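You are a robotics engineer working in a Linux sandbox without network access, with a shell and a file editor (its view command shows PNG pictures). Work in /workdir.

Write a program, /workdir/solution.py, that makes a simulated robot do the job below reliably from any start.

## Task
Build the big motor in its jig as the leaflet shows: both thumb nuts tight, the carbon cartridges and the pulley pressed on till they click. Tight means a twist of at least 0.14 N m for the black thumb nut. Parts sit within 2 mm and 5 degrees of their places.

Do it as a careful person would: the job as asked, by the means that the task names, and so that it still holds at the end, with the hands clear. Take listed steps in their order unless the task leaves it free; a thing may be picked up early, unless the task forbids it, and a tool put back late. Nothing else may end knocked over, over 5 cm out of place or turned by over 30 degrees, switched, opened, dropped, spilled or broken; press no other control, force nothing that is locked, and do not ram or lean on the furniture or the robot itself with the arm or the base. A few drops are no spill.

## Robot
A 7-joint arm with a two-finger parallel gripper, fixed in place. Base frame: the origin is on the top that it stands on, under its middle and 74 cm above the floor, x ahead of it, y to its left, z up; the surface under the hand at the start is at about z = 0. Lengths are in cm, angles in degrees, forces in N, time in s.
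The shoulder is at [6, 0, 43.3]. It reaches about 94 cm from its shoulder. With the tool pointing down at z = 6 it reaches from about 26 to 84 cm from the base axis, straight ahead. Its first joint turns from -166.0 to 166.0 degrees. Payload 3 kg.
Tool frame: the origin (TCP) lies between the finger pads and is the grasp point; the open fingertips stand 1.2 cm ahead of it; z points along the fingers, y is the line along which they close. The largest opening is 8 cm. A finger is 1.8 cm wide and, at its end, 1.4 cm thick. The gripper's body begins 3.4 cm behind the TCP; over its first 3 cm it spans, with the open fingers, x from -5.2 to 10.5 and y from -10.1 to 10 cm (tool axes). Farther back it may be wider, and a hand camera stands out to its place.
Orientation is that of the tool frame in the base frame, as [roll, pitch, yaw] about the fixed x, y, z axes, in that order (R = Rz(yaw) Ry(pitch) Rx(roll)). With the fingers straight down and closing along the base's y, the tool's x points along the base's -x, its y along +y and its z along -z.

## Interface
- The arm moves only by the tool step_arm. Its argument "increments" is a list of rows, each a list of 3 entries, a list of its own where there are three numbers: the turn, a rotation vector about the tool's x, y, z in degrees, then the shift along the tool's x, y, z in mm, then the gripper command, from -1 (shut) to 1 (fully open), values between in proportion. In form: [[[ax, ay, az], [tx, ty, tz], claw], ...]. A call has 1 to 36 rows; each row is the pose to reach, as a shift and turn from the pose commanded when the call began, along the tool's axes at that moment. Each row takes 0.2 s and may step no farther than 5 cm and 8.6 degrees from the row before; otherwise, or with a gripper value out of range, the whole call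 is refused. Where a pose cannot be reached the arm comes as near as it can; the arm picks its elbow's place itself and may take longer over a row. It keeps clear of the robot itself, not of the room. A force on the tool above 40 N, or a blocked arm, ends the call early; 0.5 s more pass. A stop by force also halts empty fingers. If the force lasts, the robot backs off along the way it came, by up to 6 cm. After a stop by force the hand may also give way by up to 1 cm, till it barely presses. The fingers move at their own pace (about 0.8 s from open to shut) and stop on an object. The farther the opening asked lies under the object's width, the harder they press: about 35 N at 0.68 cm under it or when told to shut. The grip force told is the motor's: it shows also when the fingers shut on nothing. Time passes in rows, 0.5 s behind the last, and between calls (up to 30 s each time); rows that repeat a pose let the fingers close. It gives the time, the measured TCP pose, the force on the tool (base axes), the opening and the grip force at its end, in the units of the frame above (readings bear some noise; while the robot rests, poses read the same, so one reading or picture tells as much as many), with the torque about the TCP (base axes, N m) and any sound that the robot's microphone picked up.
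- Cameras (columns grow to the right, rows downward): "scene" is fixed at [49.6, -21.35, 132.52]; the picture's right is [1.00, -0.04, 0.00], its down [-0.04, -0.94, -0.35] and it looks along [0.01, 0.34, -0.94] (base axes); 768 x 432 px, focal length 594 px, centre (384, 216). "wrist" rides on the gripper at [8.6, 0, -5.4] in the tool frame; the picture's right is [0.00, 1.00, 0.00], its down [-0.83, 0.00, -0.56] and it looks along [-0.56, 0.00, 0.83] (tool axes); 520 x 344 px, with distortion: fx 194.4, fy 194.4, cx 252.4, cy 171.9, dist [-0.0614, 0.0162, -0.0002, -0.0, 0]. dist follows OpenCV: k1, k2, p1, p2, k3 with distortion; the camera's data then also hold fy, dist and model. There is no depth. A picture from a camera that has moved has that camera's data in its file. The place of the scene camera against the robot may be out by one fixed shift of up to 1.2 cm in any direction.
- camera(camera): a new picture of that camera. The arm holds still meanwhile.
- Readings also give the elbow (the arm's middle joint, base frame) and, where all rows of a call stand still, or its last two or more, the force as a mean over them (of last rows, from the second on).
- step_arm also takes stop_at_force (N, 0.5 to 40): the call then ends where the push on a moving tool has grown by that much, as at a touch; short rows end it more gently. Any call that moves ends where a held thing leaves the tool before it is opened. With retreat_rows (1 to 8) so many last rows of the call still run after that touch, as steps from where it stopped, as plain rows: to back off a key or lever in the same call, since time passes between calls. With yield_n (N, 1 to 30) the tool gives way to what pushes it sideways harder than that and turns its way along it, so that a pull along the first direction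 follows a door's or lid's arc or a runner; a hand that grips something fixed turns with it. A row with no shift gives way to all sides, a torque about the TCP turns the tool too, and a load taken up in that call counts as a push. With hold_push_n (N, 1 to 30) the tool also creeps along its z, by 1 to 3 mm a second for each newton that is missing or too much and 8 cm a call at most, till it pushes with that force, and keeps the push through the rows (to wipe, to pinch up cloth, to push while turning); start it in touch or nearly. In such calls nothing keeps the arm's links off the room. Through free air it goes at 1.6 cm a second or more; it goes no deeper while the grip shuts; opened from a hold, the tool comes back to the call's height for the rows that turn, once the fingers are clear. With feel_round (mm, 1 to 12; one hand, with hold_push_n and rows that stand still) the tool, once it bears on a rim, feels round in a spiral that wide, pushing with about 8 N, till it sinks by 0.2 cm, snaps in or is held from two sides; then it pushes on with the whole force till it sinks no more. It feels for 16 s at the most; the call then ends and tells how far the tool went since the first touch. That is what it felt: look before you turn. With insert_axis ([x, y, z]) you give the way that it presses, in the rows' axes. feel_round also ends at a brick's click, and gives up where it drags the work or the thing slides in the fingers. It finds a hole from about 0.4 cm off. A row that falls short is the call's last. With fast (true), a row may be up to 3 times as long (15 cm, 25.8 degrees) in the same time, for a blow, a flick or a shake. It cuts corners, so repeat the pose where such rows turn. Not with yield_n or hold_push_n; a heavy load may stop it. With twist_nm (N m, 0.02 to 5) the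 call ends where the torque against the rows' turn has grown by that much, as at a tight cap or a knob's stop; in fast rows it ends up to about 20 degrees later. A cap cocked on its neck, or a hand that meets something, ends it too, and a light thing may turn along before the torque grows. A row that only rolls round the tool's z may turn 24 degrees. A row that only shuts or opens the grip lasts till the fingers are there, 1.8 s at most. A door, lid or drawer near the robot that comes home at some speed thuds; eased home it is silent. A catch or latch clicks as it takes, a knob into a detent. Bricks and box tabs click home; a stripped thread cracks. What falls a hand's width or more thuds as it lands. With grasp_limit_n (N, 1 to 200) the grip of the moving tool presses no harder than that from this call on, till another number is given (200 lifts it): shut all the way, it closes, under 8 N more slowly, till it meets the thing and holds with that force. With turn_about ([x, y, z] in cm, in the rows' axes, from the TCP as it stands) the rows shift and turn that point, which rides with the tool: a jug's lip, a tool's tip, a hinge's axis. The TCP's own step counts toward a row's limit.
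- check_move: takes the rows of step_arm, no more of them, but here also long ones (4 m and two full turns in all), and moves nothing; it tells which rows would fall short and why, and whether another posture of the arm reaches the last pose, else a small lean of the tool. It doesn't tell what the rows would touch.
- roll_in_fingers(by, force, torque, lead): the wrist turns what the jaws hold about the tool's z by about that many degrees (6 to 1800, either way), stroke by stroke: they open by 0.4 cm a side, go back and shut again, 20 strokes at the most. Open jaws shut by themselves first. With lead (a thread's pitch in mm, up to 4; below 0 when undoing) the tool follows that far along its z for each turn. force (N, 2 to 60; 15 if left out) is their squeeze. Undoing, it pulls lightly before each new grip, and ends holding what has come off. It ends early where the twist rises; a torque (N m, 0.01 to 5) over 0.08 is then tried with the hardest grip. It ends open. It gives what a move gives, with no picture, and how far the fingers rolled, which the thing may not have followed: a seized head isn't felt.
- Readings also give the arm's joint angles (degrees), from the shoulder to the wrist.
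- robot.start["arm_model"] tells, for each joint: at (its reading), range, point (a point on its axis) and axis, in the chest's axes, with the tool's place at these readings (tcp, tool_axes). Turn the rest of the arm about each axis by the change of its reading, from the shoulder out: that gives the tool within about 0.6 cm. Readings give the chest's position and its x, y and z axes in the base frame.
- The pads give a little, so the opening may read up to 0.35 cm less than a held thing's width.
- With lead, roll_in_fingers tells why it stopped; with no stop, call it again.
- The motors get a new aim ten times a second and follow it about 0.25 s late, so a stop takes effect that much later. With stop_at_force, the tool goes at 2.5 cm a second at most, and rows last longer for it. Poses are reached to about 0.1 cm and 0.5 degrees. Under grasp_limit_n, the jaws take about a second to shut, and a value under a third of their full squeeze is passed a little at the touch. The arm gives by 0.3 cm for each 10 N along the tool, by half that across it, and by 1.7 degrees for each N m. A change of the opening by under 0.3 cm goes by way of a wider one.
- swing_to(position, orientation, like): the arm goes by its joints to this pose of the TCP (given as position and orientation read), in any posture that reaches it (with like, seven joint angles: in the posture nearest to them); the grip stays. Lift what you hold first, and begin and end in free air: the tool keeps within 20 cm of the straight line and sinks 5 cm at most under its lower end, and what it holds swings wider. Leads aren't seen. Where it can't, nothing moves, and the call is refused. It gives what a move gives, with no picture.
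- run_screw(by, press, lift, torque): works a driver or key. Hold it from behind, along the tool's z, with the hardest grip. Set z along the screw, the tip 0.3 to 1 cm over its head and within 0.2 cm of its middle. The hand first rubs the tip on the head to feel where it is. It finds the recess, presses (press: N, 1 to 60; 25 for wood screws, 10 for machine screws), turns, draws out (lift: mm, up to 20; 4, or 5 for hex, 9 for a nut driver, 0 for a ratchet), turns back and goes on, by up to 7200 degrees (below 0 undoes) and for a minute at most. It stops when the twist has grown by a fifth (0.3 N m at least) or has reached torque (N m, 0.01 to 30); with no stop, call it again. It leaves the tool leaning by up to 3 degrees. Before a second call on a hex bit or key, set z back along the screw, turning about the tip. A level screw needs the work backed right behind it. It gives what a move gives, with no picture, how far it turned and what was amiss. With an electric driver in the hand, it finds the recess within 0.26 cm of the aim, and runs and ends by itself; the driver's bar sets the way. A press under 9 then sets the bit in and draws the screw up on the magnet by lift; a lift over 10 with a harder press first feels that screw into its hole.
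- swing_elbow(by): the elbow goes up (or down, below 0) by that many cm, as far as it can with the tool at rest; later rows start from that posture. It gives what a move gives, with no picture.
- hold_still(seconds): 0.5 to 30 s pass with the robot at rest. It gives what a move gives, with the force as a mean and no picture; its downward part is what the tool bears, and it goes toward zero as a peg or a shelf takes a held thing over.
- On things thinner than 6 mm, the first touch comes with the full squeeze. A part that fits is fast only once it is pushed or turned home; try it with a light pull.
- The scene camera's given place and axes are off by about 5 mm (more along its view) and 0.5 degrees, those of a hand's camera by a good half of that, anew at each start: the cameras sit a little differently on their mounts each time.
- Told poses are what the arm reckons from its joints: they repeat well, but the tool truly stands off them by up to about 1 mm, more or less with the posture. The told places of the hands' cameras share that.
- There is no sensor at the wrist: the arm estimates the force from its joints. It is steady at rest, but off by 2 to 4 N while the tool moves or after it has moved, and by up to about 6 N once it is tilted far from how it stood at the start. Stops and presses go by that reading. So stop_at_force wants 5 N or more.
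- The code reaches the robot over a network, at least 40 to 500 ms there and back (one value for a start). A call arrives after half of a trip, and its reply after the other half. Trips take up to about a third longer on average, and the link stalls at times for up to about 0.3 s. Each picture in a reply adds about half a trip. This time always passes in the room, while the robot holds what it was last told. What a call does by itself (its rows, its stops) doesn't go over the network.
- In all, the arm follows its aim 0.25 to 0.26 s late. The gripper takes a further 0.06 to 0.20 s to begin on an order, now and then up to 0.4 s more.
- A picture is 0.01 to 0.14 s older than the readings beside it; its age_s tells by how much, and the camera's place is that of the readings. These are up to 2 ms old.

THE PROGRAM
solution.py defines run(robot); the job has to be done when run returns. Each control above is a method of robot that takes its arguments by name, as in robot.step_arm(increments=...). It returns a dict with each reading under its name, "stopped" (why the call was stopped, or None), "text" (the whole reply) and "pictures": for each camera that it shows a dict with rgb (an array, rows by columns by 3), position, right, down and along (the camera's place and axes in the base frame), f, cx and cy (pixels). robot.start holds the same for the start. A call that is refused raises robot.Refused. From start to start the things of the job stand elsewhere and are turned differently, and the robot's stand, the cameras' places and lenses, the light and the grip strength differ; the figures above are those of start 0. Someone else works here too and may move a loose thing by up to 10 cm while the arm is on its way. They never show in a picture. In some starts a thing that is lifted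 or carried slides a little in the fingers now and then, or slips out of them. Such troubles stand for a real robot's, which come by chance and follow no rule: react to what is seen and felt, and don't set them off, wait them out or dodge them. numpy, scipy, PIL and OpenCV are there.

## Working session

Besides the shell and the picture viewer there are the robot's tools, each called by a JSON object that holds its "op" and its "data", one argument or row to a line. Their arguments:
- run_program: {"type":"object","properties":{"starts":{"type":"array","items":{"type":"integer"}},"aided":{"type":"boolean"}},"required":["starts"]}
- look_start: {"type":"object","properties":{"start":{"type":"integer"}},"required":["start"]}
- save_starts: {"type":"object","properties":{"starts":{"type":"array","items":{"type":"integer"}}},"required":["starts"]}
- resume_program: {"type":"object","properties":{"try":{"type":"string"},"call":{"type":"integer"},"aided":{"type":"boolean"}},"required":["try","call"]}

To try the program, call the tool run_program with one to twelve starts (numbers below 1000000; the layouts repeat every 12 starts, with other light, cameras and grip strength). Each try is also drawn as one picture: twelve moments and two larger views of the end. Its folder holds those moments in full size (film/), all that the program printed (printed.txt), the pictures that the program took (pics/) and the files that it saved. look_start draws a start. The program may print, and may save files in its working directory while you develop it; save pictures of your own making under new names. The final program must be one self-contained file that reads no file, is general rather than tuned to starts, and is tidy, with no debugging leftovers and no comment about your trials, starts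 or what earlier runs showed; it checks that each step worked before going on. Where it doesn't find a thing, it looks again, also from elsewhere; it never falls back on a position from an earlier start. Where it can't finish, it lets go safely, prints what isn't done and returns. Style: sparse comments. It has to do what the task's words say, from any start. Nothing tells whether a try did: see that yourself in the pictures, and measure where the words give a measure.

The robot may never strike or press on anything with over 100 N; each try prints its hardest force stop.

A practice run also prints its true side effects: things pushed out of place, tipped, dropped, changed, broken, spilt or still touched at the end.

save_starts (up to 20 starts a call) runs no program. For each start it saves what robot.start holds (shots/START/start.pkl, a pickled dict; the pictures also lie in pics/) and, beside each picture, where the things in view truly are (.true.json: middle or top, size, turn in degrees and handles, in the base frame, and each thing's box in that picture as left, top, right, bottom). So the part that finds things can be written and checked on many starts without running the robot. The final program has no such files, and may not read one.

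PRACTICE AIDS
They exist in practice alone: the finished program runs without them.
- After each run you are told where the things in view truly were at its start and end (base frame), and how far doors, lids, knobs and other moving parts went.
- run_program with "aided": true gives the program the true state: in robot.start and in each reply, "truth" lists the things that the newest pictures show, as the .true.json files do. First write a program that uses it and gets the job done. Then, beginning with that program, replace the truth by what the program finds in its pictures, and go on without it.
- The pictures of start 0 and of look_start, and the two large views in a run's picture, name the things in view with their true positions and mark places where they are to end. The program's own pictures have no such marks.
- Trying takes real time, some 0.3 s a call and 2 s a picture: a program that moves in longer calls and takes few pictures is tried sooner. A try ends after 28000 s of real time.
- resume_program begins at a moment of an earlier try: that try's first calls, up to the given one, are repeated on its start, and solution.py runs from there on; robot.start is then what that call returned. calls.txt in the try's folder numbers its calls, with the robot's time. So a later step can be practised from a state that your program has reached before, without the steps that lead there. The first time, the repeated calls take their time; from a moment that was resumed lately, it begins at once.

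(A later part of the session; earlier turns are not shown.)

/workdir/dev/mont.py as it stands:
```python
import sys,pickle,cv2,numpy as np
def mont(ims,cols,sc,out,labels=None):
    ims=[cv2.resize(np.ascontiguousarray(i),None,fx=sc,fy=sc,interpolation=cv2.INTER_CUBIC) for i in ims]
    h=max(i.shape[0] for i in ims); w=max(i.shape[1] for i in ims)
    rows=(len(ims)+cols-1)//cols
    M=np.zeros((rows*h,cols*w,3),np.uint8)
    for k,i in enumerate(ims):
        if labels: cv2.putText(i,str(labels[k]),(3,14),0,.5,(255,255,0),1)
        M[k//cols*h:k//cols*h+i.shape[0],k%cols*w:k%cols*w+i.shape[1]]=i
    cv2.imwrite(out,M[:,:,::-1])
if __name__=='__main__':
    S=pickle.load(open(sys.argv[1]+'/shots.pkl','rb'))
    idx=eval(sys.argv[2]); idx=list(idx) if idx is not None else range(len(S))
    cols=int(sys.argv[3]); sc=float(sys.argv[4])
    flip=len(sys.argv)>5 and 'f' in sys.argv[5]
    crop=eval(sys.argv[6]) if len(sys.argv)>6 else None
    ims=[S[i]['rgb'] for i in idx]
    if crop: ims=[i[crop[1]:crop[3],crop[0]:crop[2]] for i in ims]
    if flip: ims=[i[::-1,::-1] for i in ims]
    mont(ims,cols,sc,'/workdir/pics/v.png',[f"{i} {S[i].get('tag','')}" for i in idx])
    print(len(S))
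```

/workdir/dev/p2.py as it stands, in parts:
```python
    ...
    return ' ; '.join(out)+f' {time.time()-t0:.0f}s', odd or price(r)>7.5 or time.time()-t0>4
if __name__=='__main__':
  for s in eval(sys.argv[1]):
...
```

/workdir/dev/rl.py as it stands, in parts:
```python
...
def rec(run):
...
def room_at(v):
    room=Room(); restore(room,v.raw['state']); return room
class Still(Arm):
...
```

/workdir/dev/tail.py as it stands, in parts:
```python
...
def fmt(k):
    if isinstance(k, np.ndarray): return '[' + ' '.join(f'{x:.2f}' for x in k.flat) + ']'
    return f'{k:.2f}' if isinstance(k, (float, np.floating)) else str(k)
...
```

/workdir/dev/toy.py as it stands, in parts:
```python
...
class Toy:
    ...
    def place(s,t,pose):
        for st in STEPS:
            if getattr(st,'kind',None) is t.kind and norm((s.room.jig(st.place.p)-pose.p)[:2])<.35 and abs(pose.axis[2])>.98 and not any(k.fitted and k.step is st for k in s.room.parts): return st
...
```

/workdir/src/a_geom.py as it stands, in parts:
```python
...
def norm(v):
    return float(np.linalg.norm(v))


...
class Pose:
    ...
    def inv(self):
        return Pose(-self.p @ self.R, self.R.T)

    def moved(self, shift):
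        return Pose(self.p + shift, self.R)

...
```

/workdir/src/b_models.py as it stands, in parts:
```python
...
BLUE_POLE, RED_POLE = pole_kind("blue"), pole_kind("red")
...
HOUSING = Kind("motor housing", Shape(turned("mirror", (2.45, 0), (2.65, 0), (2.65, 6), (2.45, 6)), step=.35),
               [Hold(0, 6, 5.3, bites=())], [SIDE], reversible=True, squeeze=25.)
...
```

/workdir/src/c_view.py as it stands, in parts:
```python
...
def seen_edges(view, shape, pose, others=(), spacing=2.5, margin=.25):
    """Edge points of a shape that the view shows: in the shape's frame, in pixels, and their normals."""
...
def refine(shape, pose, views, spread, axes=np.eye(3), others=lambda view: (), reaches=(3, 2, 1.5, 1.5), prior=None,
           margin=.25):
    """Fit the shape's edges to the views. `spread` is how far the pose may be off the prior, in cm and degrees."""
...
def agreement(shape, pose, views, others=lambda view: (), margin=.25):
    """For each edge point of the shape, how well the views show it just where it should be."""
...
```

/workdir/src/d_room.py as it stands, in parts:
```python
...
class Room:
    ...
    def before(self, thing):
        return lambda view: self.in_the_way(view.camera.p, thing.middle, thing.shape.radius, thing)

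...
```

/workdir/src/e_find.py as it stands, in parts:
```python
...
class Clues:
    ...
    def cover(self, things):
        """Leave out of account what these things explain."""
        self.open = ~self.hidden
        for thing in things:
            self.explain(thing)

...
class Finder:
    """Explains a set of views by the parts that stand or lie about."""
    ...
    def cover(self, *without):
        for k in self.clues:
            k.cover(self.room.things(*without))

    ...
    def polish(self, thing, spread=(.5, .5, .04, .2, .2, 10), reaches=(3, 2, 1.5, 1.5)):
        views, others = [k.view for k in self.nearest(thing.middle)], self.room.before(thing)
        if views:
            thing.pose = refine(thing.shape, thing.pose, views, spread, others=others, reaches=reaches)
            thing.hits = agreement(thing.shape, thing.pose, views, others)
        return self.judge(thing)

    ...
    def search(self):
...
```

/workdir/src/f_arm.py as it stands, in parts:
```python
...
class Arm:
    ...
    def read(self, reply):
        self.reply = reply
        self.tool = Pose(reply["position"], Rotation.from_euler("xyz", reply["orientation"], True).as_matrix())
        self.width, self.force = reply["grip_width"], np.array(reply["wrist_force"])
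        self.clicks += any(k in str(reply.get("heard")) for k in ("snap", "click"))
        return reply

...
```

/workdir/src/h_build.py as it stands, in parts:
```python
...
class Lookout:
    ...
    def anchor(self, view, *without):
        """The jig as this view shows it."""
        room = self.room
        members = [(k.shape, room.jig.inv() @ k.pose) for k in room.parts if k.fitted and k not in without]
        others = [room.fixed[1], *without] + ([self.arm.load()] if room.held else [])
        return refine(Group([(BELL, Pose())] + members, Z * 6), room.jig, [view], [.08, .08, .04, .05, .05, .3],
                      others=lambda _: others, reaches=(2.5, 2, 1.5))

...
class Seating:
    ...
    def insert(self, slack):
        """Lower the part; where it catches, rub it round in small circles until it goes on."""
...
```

View /workdir/pics/v.png

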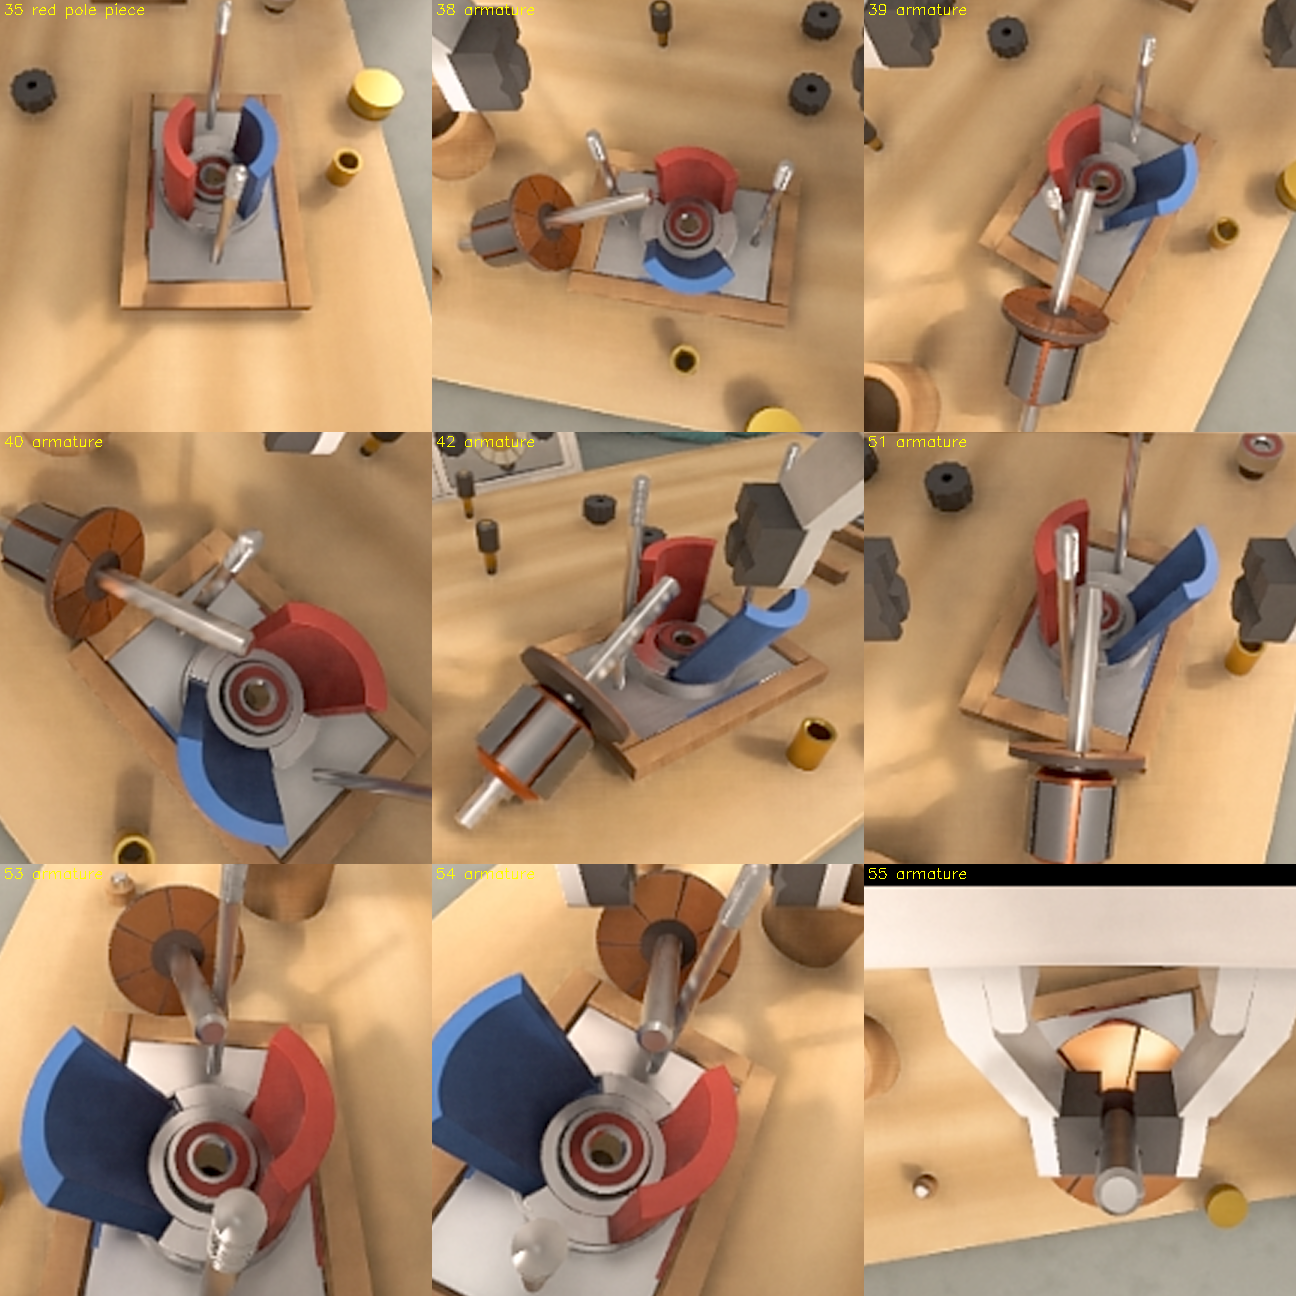

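```bash
cd /workdir && grep -n -E 'housing|STEP|HEARD|TROUBLE' runs/033_start96/log.txt | sed -n '1,14p;38,70p' | cut -c1-130; python3 - <<'E'
import sys; sys.path.insert(0,'dev')
from rl import *
V=rec('033_start96')
idx=[14,15,52,53,54,55]
ims=[]
for i in idx:
    v=V[i]; im=v.rgb.astype(np.uint8).copy()
    for t in room_at(V[max(i,16)]).parts:
        if t.kind is HOUSING:
            for p in seen_edges(v,t.shape,t.pose)[1]: cv2.circle(im,tuple(np.round(p).astype(int).tolist()),1,(0,255,0),-1)
    ims.append(np.ascontiguousarray(im[::-1,::-1]))
mont(ims,2,1,'/workdir/pics/v.png',[f'{i} {V[i].tag}' for i in idx])
E
```

```text
14: found motor housing [4.10 34.68 2.61] 90.00 0.37 #15
16:STEP 0 lower bearing call 46 t 65.70 cpu 58.14 MB 262 [63, 16, 9, 142, -13, 42, -7] #15
26:   HEARD thud 126.60 #19
28:TROUBLE the ball bearing slipped out of the fingers 126.60 heard: thud | stopped in row 11: the held thing left the tool; the c
29:STEP 0 lower bearing call 66 t 132.80 cpu 61.67 MB 262 [11, 21, 18, 141, -18, 21, 6] #19
46:STEP 1 blue pole piece call 106 t 202.50 cpu 68.09 MB 262 [19, 20, 11, 141, -11, 20, 1] #27
63:STEP 2 red pole piece call 136 t 262.90 cpu 74.40 MB 262 [0, 21, 27, 144, -30, 19, -100] #33
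81:STEP 3 armature call 169 t 323.80 cpu 80.68 MB 262 [-22, 34, 50, 136, -53, 33, -111] #39
96:STEP 4 spacer call 196 t 372.10 cpu 88.45 MB 262 [-11, 26, 38, 139, -39, 25, -20] #45
112:STEP 5 housing call 221 t 419.20 cpu 92.93 MB 266 [-8, 26, 38, 138, -56, 31, -54] #51
118: found motor housing [6.38 27.53 2.61] 90.01 0.36 #55
121: found motor housing [6.60 25.04 2.61] 90.00 0.47 #58
126: gone motor housing [6.93 25.53 2.58] 0.05 0.81 #61
127: found motor housing [6.42 20.93 2.61] 90.00 0.39 #61
201: found motor housing [6.51 25.16 2.61] 90.02 0.46 #124
206:TROUBLE the motor housing couldn't be picked up 844.90  [50.5, 15.4, 18.0, 157.8, 24.7, 28.9, -162.2] #126
207:STEP 5 housing call 462 t 852.20 cpu 192.50 MB 266 [50, 7, 19, 160, 25, 36, -161] #126
208: found motor housing [6.11 25.52 2.61] 90.00 0.50 #128
211: gone motor housing [6.44 25.69 2.61] 0.12 0.87 #130
212: found motor housing [5.41 26.70 2.61] 90.00 0.30 #130
217: found motor housing [6.59 25.38 2.61] 90.00 0.48 #134
222: found motor housing [6.31 25.09 2.61] 90.00 0.48 #138
223: gone motor housing [6.31 25.09 2.61] 0.10 1.00 #139
224: found motor housing [7.20 23.56 2.61] 90.01 0.40 #139
227: gone motor housing [5.61 24.22 2.61] 0.06 0.92 #141
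228: found motor housing [24.23 11.13 2.61] 90.00 0.37 #141
235: found motor housing [19.61 6.36 2.96] 0.01 0.40 #146
243: gone motor housing [21.79 5.64 2.88] 0.08 2.00 #157
244: found motor housing [4.21 34.81 2.61] 90.00 0.34 #157
249: found motor housing [21.77 40.13 4.75] 0.02 0.36 #161
266:STEP 6 end plate call 609 t 1106.50 cpu 250.75 MB 284 [60, 22, -23, 140, 26, 21, -46] #168
281:STEP 7 upper bearing call 636 t 1158.10 cpu 261.92 MB 284 [68, 24, -31, 140, 33, 22, 8] #174
300:STEP 8 first thumb nut call 675 t 1231.00 cpu 268.72 MB 284 [44, 20, -10, 141, 10, 19, -45] #181
317:STEP 9 second thumb nut call 703 t 1275.60 cpu 273.30 MB 284 [56, 18, -18, 145, 17, 20, -8] #187
350:STEP 10 first thumb nut tight call 765 t 1395.80 cpu 287.61 MB 284 [9, 24, 19, 135, -19, 24, 4] #201
352:STEP 11 second thumb nut tight call 809 t 1523.50 cpu 287.97 MB 284 [29, 17, 4, 146, -4, 17, 64] #202
354:STEP 12 first carbon cartridge call 855 t 1652.90 cpu 288.40 MB 284 [30, 22, 0, 136, 0, 22, 69] #203
368:   HEARD snap 1691.70 #208
370:STEP 13 second carbon cartridge call 881 t 1698.50 cpu 293.87 MB 284 [8, 23, 23, 139, -23, 21, -39] #208
384:   HEARD snap 1733.00 #213
386:STEP 14 impeller call 905 t 1739.60 cpu 298.03 MB 284 [3, 21, 24, 143, -23, 20, -44] #213
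399:STEP 15 pulley call 930 t 1779.70 cpu 303.06 MB 284 [14, 20, 15, 143, -16, 15, 4] #218
407:   HEARD snap 1812.70 #221
```

View /workdir/pics/v.png

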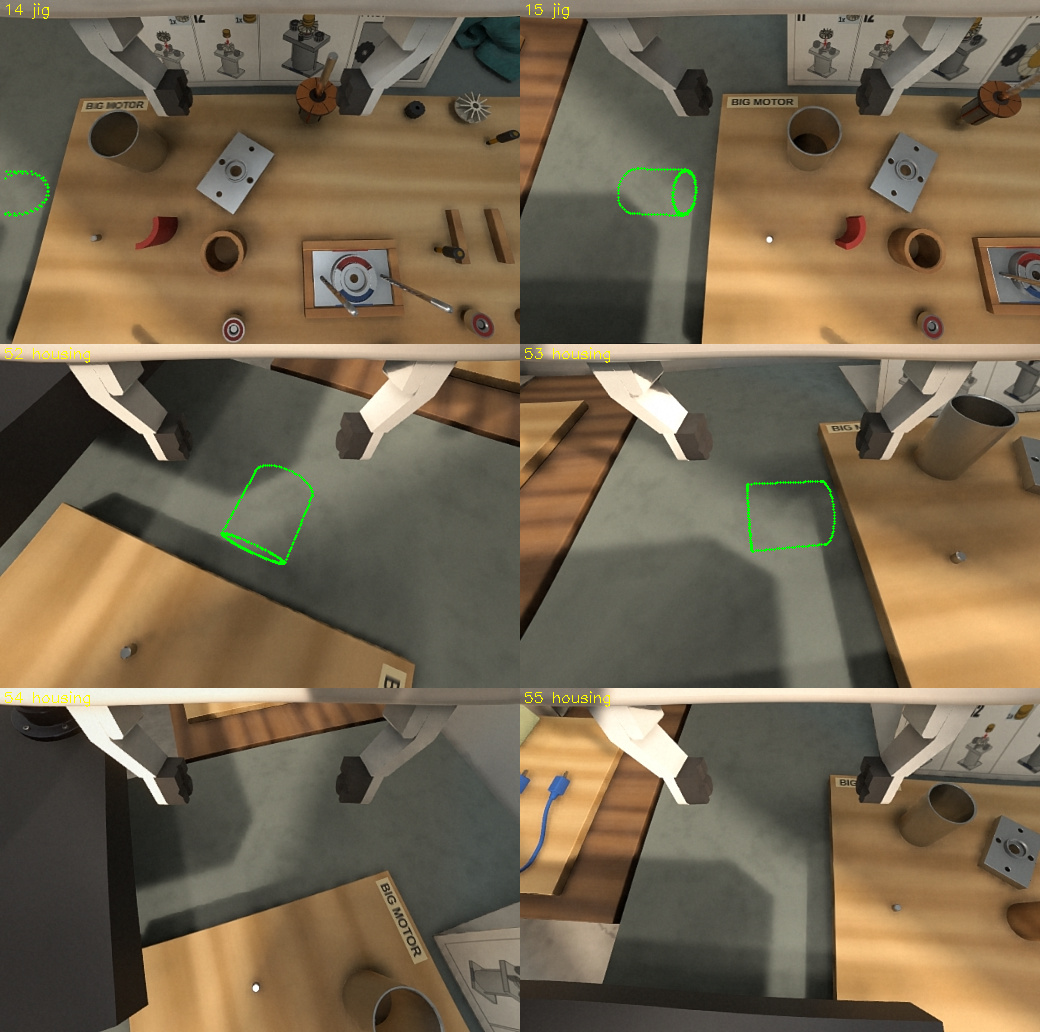

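```bash
cd /workdir && cat > dev/surveys.py <<'E'
import sys; sys.path.insert(0,'dev')
from rl import *
def note(*a): pass
import rl; rl.note=note
for run in sys.argv[1:]:
    V=rec(run); idx=[i for i in V if V[i].tag=='jig']
    last=V[idx[-1]]; room=room_at(last); room.parts=[]
    lens=Pose(*last.raw['state']['lens']); views=[V[i] for i in idx[-14:]]
    for v in views: v.lens=lens
    t=time.process_time(); found=Finder(room,views).search()
    ref=room_at(V[idx[-1]+1]).parts
    out=[]
    for k in found:
        d=min([norm(k.middle-r.middle) for r in ref if r.kind is k.kind],default=99)
        out.append(f"{k.kind.name.split()[-1 if 'pole' not in k.kind.name else 0][:4]} {k.quality:.2f}/{k.share:.2f}"+(f" NEW{fmt(k.middle)}" if d>1.5 else ''))
    print(run[-3:],len(found),f'{time.process_time()-t:.0f}s',' '.join(out),flush=True)
E
export OMP_NUM_THREADS=1; (python3 dev/surveys.py $(ls runs | grep 033_) > /tmp/s1.txt 2>&1 &  python3 dev/surveys.py $(ls runs | grep 027_) > /tmp/s2.txt 2>&1; wait); cat /tmp/s1.txt /tmp/s2.txt | python3 -c "
import sys,re,collections
D=collections.defaultdict(list)
for l in sys.stdin:
    if 'NEW' in l or l.split()[1]!='14': print(l[:400].strip())
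    for n,q,s in re.findall(r'([a-z]+) (\d\.\d+)/(\d\.\d+)',l): D[n].append((float(s),float(q),l.split()[0]))
for n,v in D.items(): print(n,len(v),'low share',sorted(v)[:3],'median',sorted(v)[len(v)//2][0],'low q',sorted(k[1] for k in v)[:3])
"
```

```text
bear 48 low share [(0.47, 0.79, '102'), (0.49, 0.79, 't91'), (0.5, 0.66, 't97')] median 0.62 low q [0.58, 0.64, 0.65]
plat 24 low share [(0.41, 0.68, 't93'), (0.5, 0.68, '105'), (0.5, 0.8, 't85')] median 0.67 low q [0.68, 0.68, 0.72]
arma 24 low share [(0.48, 0.68, 't85'), (0.48, 0.73, '104'), (0.5, 0.48, '107')] median 0.7 low q [0.47, 0.48, 0.49]
hous 24 low share [(0.15, 0.37, 't96'), (0.44, 0.49, 't97'), (0.47, 0.59, '104')] median 0.6 low q [0.37, 0.37, 0.38]
impe 24 low share [(0.39, 0.6, 't90'), (0.45, 0.65, 't96'), (0.5, 0.74, 't89')] median 0.66 low q [0.6, 0.62, 0.64]
red 24 low share [(0.26, 0.53, '104'), (0.29, 0.48, 't92'), (0.41, 0.48, 't85')] median 0.72 low q [0.48, 0.48, 0.53]
blue 24 low share [(0.41, 0.72, 't94'), (0.44, 0.64, 't85'), (0.45, 0.44, 't97')] median 0.74 low q [0.44, 0.64, 0.68]
pull 24 low share [(0.47, 0.69, '104'), (0.54, 0.84, 't94'), (0.56, 0.83, 't85')] median 0.67 low q [0.61, 0.65, 0.65]
nut 48 low share [(0.23, 0.67, '101'), (0.26, 0.7, 't89'), (0.27, 0.58, '104')] median 0.36 low q [0.4, 0.5, 0.5]
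cart 48 low share [(0.46, 0.58, 't95'), (0.5, 0.76, '104'), (0.52, 0.7, '102')] median 0.7 low q [0.57, 0.58, 0.59]
spac 24 low share [(0.41, 0.73, '102'), (0.42, 0.71, '103'), (0.44, 0.74, 't84')] median 0.57 low q [0.56, 0.58, 0.59]
```

```bash
cd /workdir && cat > dev/refind.py <<'E'
import sys; sys.path.insert(0,'dev')
from rl import *
import re
for d in sys.argv[1:]:
    L=[l for l in open('runs/'+d+'/log.txt') if l.startswith(' found')]
    L=[l for l in L if int(l.split('#')[-1])>17]
    if not L: continue
    V=rec(d); out=[]
    for l in L[:14]:
        n=int(l.split('#')[-1]); p=np.array(re.search(r'\[(.*)\]',l).group(1).split(),float)
        if n+1 not in V: continue
        room=room_at(V[n+1]); t=min(room.parts,key=lambda k:norm(k.middle-p))
        if norm(t.middle-p)>.3: continue
        F=Finder(room,[V[n-1],V[n]]); F.cover(t); F.polish(t)
        out.append(f"{t.kind.name.split()[-1][:4]}#{n} {float(l.split()[-2]):.2f}/{t.share:.2f}")
    print(d[-3:],' '.join(out),flush=True)
E
export OMP_NUM_THREADS=1; (python3 dev/refind.py $(ls runs | grep 033_) > /tmp/s1.txt 2>&1 &  python3 dev/refind.py $(ls runs | grep -E '02[57]_') > /tmp/s2.txt 2>&1; wait); cat /tmp/s1.txt /tmp/s2.txt | cut -c1-330
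```

```text
100 nut#79 0.46/0.31
101 arma#39 0.32/0.39
102 piec#36 0.82/0.82 impe#118 0.72/0.60
104 piec#32 0.56/0.37 nut#86 0.73/0.38 cart#89 0.79/0.51
106 nut#74 0.75/0.38
t96 bear#21 0.71/0.76 hous#55 0.36/0.26 hous#58 0.47/0.33 hous#61 0.39/0.19 hous#64 0.33/0.17 hous#67 0.34/0.14 hous#71 0.43/0.32 hous#76 0.43/0.25 hous#79 0.38/0.10 hous#83 0.42/0.18 hous#86 0.45/0.27 hous#89 0.44/0.21 hous#91 0.36/0.12 hous#94 0.50/0.24
t98 hous#50 0.46/0.81
t99 spac#43 0.37/0.65 spac#48 0.61/0.37 spac#49 0.82/0.37 nut#83 0.61/0.40
t73 piec#27 0.57/0.29 piec#28 0.66/0.34
t74 bear#21 0.69/0.63 pull#45 0.82/0.80
t75 hous#69 0.44/0.62 nut#107 0.34/0.57
t76 hous#62 0.86/0.78 nut#101 0.81/0.21
t77 hous#50 0.50/0.75 hous#54 0.59/0.77 nut#95 0.74/0.43
t78 nut#86 0.60/0.35 nut#87 0.46/0.29
t80 piec#33 0.62/0.51 piec#37 0.61/0.49 piec#39 0.25/0.16 piec#41 0.31/0.19 piec#42 0.49/0.35 piec#46 0.60/0.58 piec#50 0.62/0.51 hous#82 0.58/0.65
t82 hous#58 0.32/0.78 plat#68 0.82/0.82 nut#91 0.75/0.43
t83 hous#31 0.51/0.63 cart#43 0.74/0.73 spac#58 0.60/0.40
t84 pull#92 0.81/0.67
t86 piec#27 0.79/0.77 nut#77 0.49/0.21 nut#78 0.30/0.14 nut#83 0.62/0.79
t87 bear#81 0.78/0.00
t88 nut#77 0.79/0.75 nut#82 0.83/0.80 nut#87 0.83/0.76 nut#92 0.82/0.74 nut#97 0.83/0.73 nut#102 0.82/0.75 nut#107 0.79/0.77 nut#112 0.81/0.80 nut#117 0.83/0.75 nut#122 0.82/0.77 nut#127 0.79/0.75 nut#132 0.78/0.79 nut#137 0.80/0.76 nut#142 0.80/0.72
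t89 plat#57 0.73/0.45
t90 nut#83 0.67/0.33
t92 piec#33 0.50/0.29
t94 nut#60 0.46/0.41 nut#75 0.81/0.38 pull#102 0.43/0.29
```

```bash
cd /workdir && grep -H -B1 'left the tool' runs/033_*/moves.txt | cut -c6-175; cat > dev/verifs.py <<'E'
import sys; sys.path.insert(0,'dev')
from rl import *
def note(*a): pass
class Rims:
    def __init__(self, shape): self.shape, self.middle = shape, shape.middle
    def edges(self, eye, step):
        P, T = self.shape.edges(eye, step); keep = np.abs(T[:, 2]) < .5
        return P[keep], T[keep]
def test(v,kind,ks=(0,.4,.8,1.2)):
    arm=Still(v); L=Lookout(arm); room=arm.room
    t=[k for k in room.parts if k.kind is kind and k.fitted]
    if not t: return ''
    t=t[0]; place,others=L.anchor(v,t)@room.jig.inv()@t.pose,room.before(t); out=''
    for sh in (t.shape,Rims(t.shape)):
        poses=[refine(sh,place.moved(Z*k),[v],[.07,.07,.15,1,1,2],others=others) for k in ks]
        hits=[agreement(sh,k,[v],others) for k in poses]
        out+=f' n{len(hits[0])} '+' '.join(f'{k.sum()/(len(k)+5):.2f}' for k in hits)+' |'
    return out
if __name__=='__main__':
    V=rec('033_start101')
    for i in (38,39,40,41,42,51,53,58,63): print(i,'blue',test(V[i],BLUE_POLE),'red',test(V[i],RED_POLE))
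    for d in sorted(glob.glob('runs/033_*'))+sorted(glob.glob('runs/027_*'))[:6]:
        L=open(d+'/log.txt').read(); s=L[L.rindex('STEP 5'):L.index('STEP 6')]
        V=rec(d[5:])
        for l in s.split('\n'):
            if l.startswith(' verify'): print(d[-3:],l.split('#')[-1],test(V[int(l.split('#')[-1])],HOUSING))
E
python3 dev/verifs.py
```

```text
033_start101/moves.txt-158 step_arm 4 {} 290.3 [27.02, 17.04, 14.74] [-179.9, -12.2, -131.4] [-2.3, 0.0, -1.7] 0.77 [-1.1, 5.7, 35.6, 169.2, -19.8, 19.0, 5.6] None
033_start101/moves.txt:159 step_arm 13 {} 293.7 [51.22, 25.66, 20.49] [-179.7, -12.2, -99.9] [-2.2, 2.0, -0.3] 0.0 [-2.2, 24.4, 33.6, 126.0, -32.4, 46.2, -24.9] stopped i

033_start102/moves.txt-140 step_arm 3 {} 266.6 [47.01, 7.61, 1.61] [179.7, 30.3, -15.1] [1.4, 1.1, -1.7] 3.48 [22.5, 46.3, -12.8, 122.4, 31.7, 45.2, -182.8] None
033_start102/moves.txt:141 step_arm 2 {} 267.9 [46.99, 7.56, 3.56] [179.8, 30.2, -15.1] [0.3, 0.0, -1.6] 0.0 [22.7, 43.1, -13.3, 124.3, 30.4, 46.2, -181.9] stopped in row

033_start102/moves.txt-682 step_arm 2 {} 1309.7 [73.62, 45.34, 6.32] [179.9, 17.8, -140.0] [0.1, -0.9, -2.3] 3.64 [39.8, 76.8, -9.9, 55.2, 19.4, 31.6, -16.1] None
033_start102/moves.txt:683 step_arm 13 {} 1310.7 [73.86, 45.38, 7.23] [179.9, 18.5, -139.9] [-0.8, -0.6, 0.6] 0.7 [40.7, 75.8, -11.4, 56.2, 22.0, 31.3, -17.6] stopped in 

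033_start96/moves.txt-61 step_arm 2 {} 123.5 [33.53, 20.97, 6.67] [179.9, 0.2, -99.4] [0.0, -0.3, -1.2] 2.14 [37.5, 31.1, -9.8, 154.3, -45.9, -7.3, -5.8] None
033_start96/moves.txt:62 step_arm 11 {} 126.6 [45.93, 25.45, 13.34] [179.7, -0.3, -140.2] [1.0, -0.8, -1.1] 0.0 [13.7, 25.1, 15.1, 139.7, -21.1, 17.5, 7.9] stopped in row

033_start98/moves.txt-206 step_arm 2 {} 354.2 [30.22, 11.46, 10.21] [179.9, -11.9, -150.4] [1.6, 0.5, -1.7] 5.24 [23.7, 16.8, -0.1, 167.3, -7.9, 7.8, 2.0] None
033_start98/moves.txt:207 step_arm 13 {} 357.0 [43.42, 14.53, 20.89] [179.4, -13.3, -137.8] [0.0, -1.6, -1.0] 1.65 [18.3, 6.4, 3.8, 147.3, -6.9, 39.2, -14.2] stopped in r
38 blue  n67 0.43 0.35 0.35 0.33 | n32 0.48 0.26 0.37 0.39 | red  n90 0.76 0.73 0.50 0.49 | n30 0.67 0.68 0.29 0.32 |
39 blue  n99 0.40 0.35 0.30 0.33 | n31 0.21 0.34 0.27 0.29 | red  n84 0.71 0.69 0.60 0.55 | n31 0.63 0.56 0.36 0.22 |
40 blue  n122 0.36 0.33 0.29 0.37 | n64 0.40 0.36 0.34 0.38 | red  n127 0.62 0.56 0.44 0.43 | n58 0.46 0.41 0.38 0.25 |
41 blue  n82 0.30 0.33 0.35 0.36 | n32 0.12 0.19 0.22 0.24 | red  n83 0.71 0.61 0.55 0.52 | n26 0.52 0.39 0.34 0.33 |
42 blue  n38 0.28 0.20 0.23 0.19 | n10 0.25 0.13 0.11 0.15 | red  n80 0.67 0.46 0.43 0.33 | n30 0.73 0.36 0.22 0.11 |
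51 blue  n111 0.28 0.26 0.29 0.23 | n42 0.20 0.23 0.29 0.18 | red  n108 0.72 0.70 0.55 0.50 | n39 0.57 0.37 0.19 0.20 |
53 blue  n172 0.25 0.30 0.25 0.26 | n65 0.20 0.21 0.21 0.20 | red  n149 0.49 0.41 0.33 0.33 | n61 0.45 0.27 0.18 0.26 |
58 blue  n0 0.00 0.00 0.55 0.45 | n0 0.00 0.00 0.55 0.51 | red  n20 0.76 0.79 0.63 0.55 | n5 0.49 0.55 0.49 0.44 |
63 blue  n50 0.33 0.32 0.39 0.28 | n19 0.25 0.23 0.35 0.14 | red  n14 0.53 0.53 0.53 0.49 | n0 0.00 0.23 0.43 0.33 |
100 52  n173 0.71 0.52 0.40 0.39 | n124 0.75 0.50 0.40 0.30 |
101 69  n199 0.29 0.33 0.36 0.40 | n151 0.28 0.28 0.32 0.40 |
101 70  n219 0.40 0.38 0.38 0.40 | n163 0.32 0.30 0.33 0.35 |
102 76  n173 0.56 0.41 0.36 0.36 | n123 0.50 0.34 0.26 0.28 |
103 53  n172 0.53 0.40 0.31 0.28 | n122 0.57 0.38 0.27 0.24 |
104 65  n209 0.72 0.54 0.44 0.41 | n157 0.70 0.48 0.32 0.30 |
105 54  n173 0.72 0.43 0.32 0.29 | n123 0.73 0.37 0.21 0.19 |
106 52  n177 0.80 0.59 0.46 0.43 | n127 0.79 0.51 0.37 0.33 |
107 54  n173 0.66 0.45 0.34 0.29 | n123 0.69 0.42 0.28 0.21 |
t96 168  n175 0.79 0.55 0.43 0.36 | n126 0.81 0.49 0.38 0.26 |
t97 61  n176 0.71 0.41 0.24 0.27 | n144 0.68 0.40 0.26 0.26 |
t98 56  n168 0.82 0.58 0.52 0.43 | n120 0.81 0.51 0.42 0.31 |
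t99 61  n180 0.79 0.53 0.37 0.36 | n128 0.80 0.46 0.35 0.24 |
t84 55  n213 0.66 0.42 0.33 0.35 | n161 0.67 0.37 0.27 0.28 |
t85 62  n171 0.72 0.50 0.43 0.37 | n122 0.69 0.41 0.29 0.25 |
t86 60  n169 0.72 0.51 0.46 0.40 | n121 0.71 0.44 0.39 0.30 |
t87 59  n179 0.68 0.44 0.32 0.30 | n127 0.69 0.37 0.24 0.22 |
t88 52  n202 0.75 0.53 0.45 0.38 | n152 0.77 0.46 0.39 0.27 |
t89 53  n175 0.80 0.55 0.43 0.39 | n125 0.77 0.44 0.30 0.28 |
```

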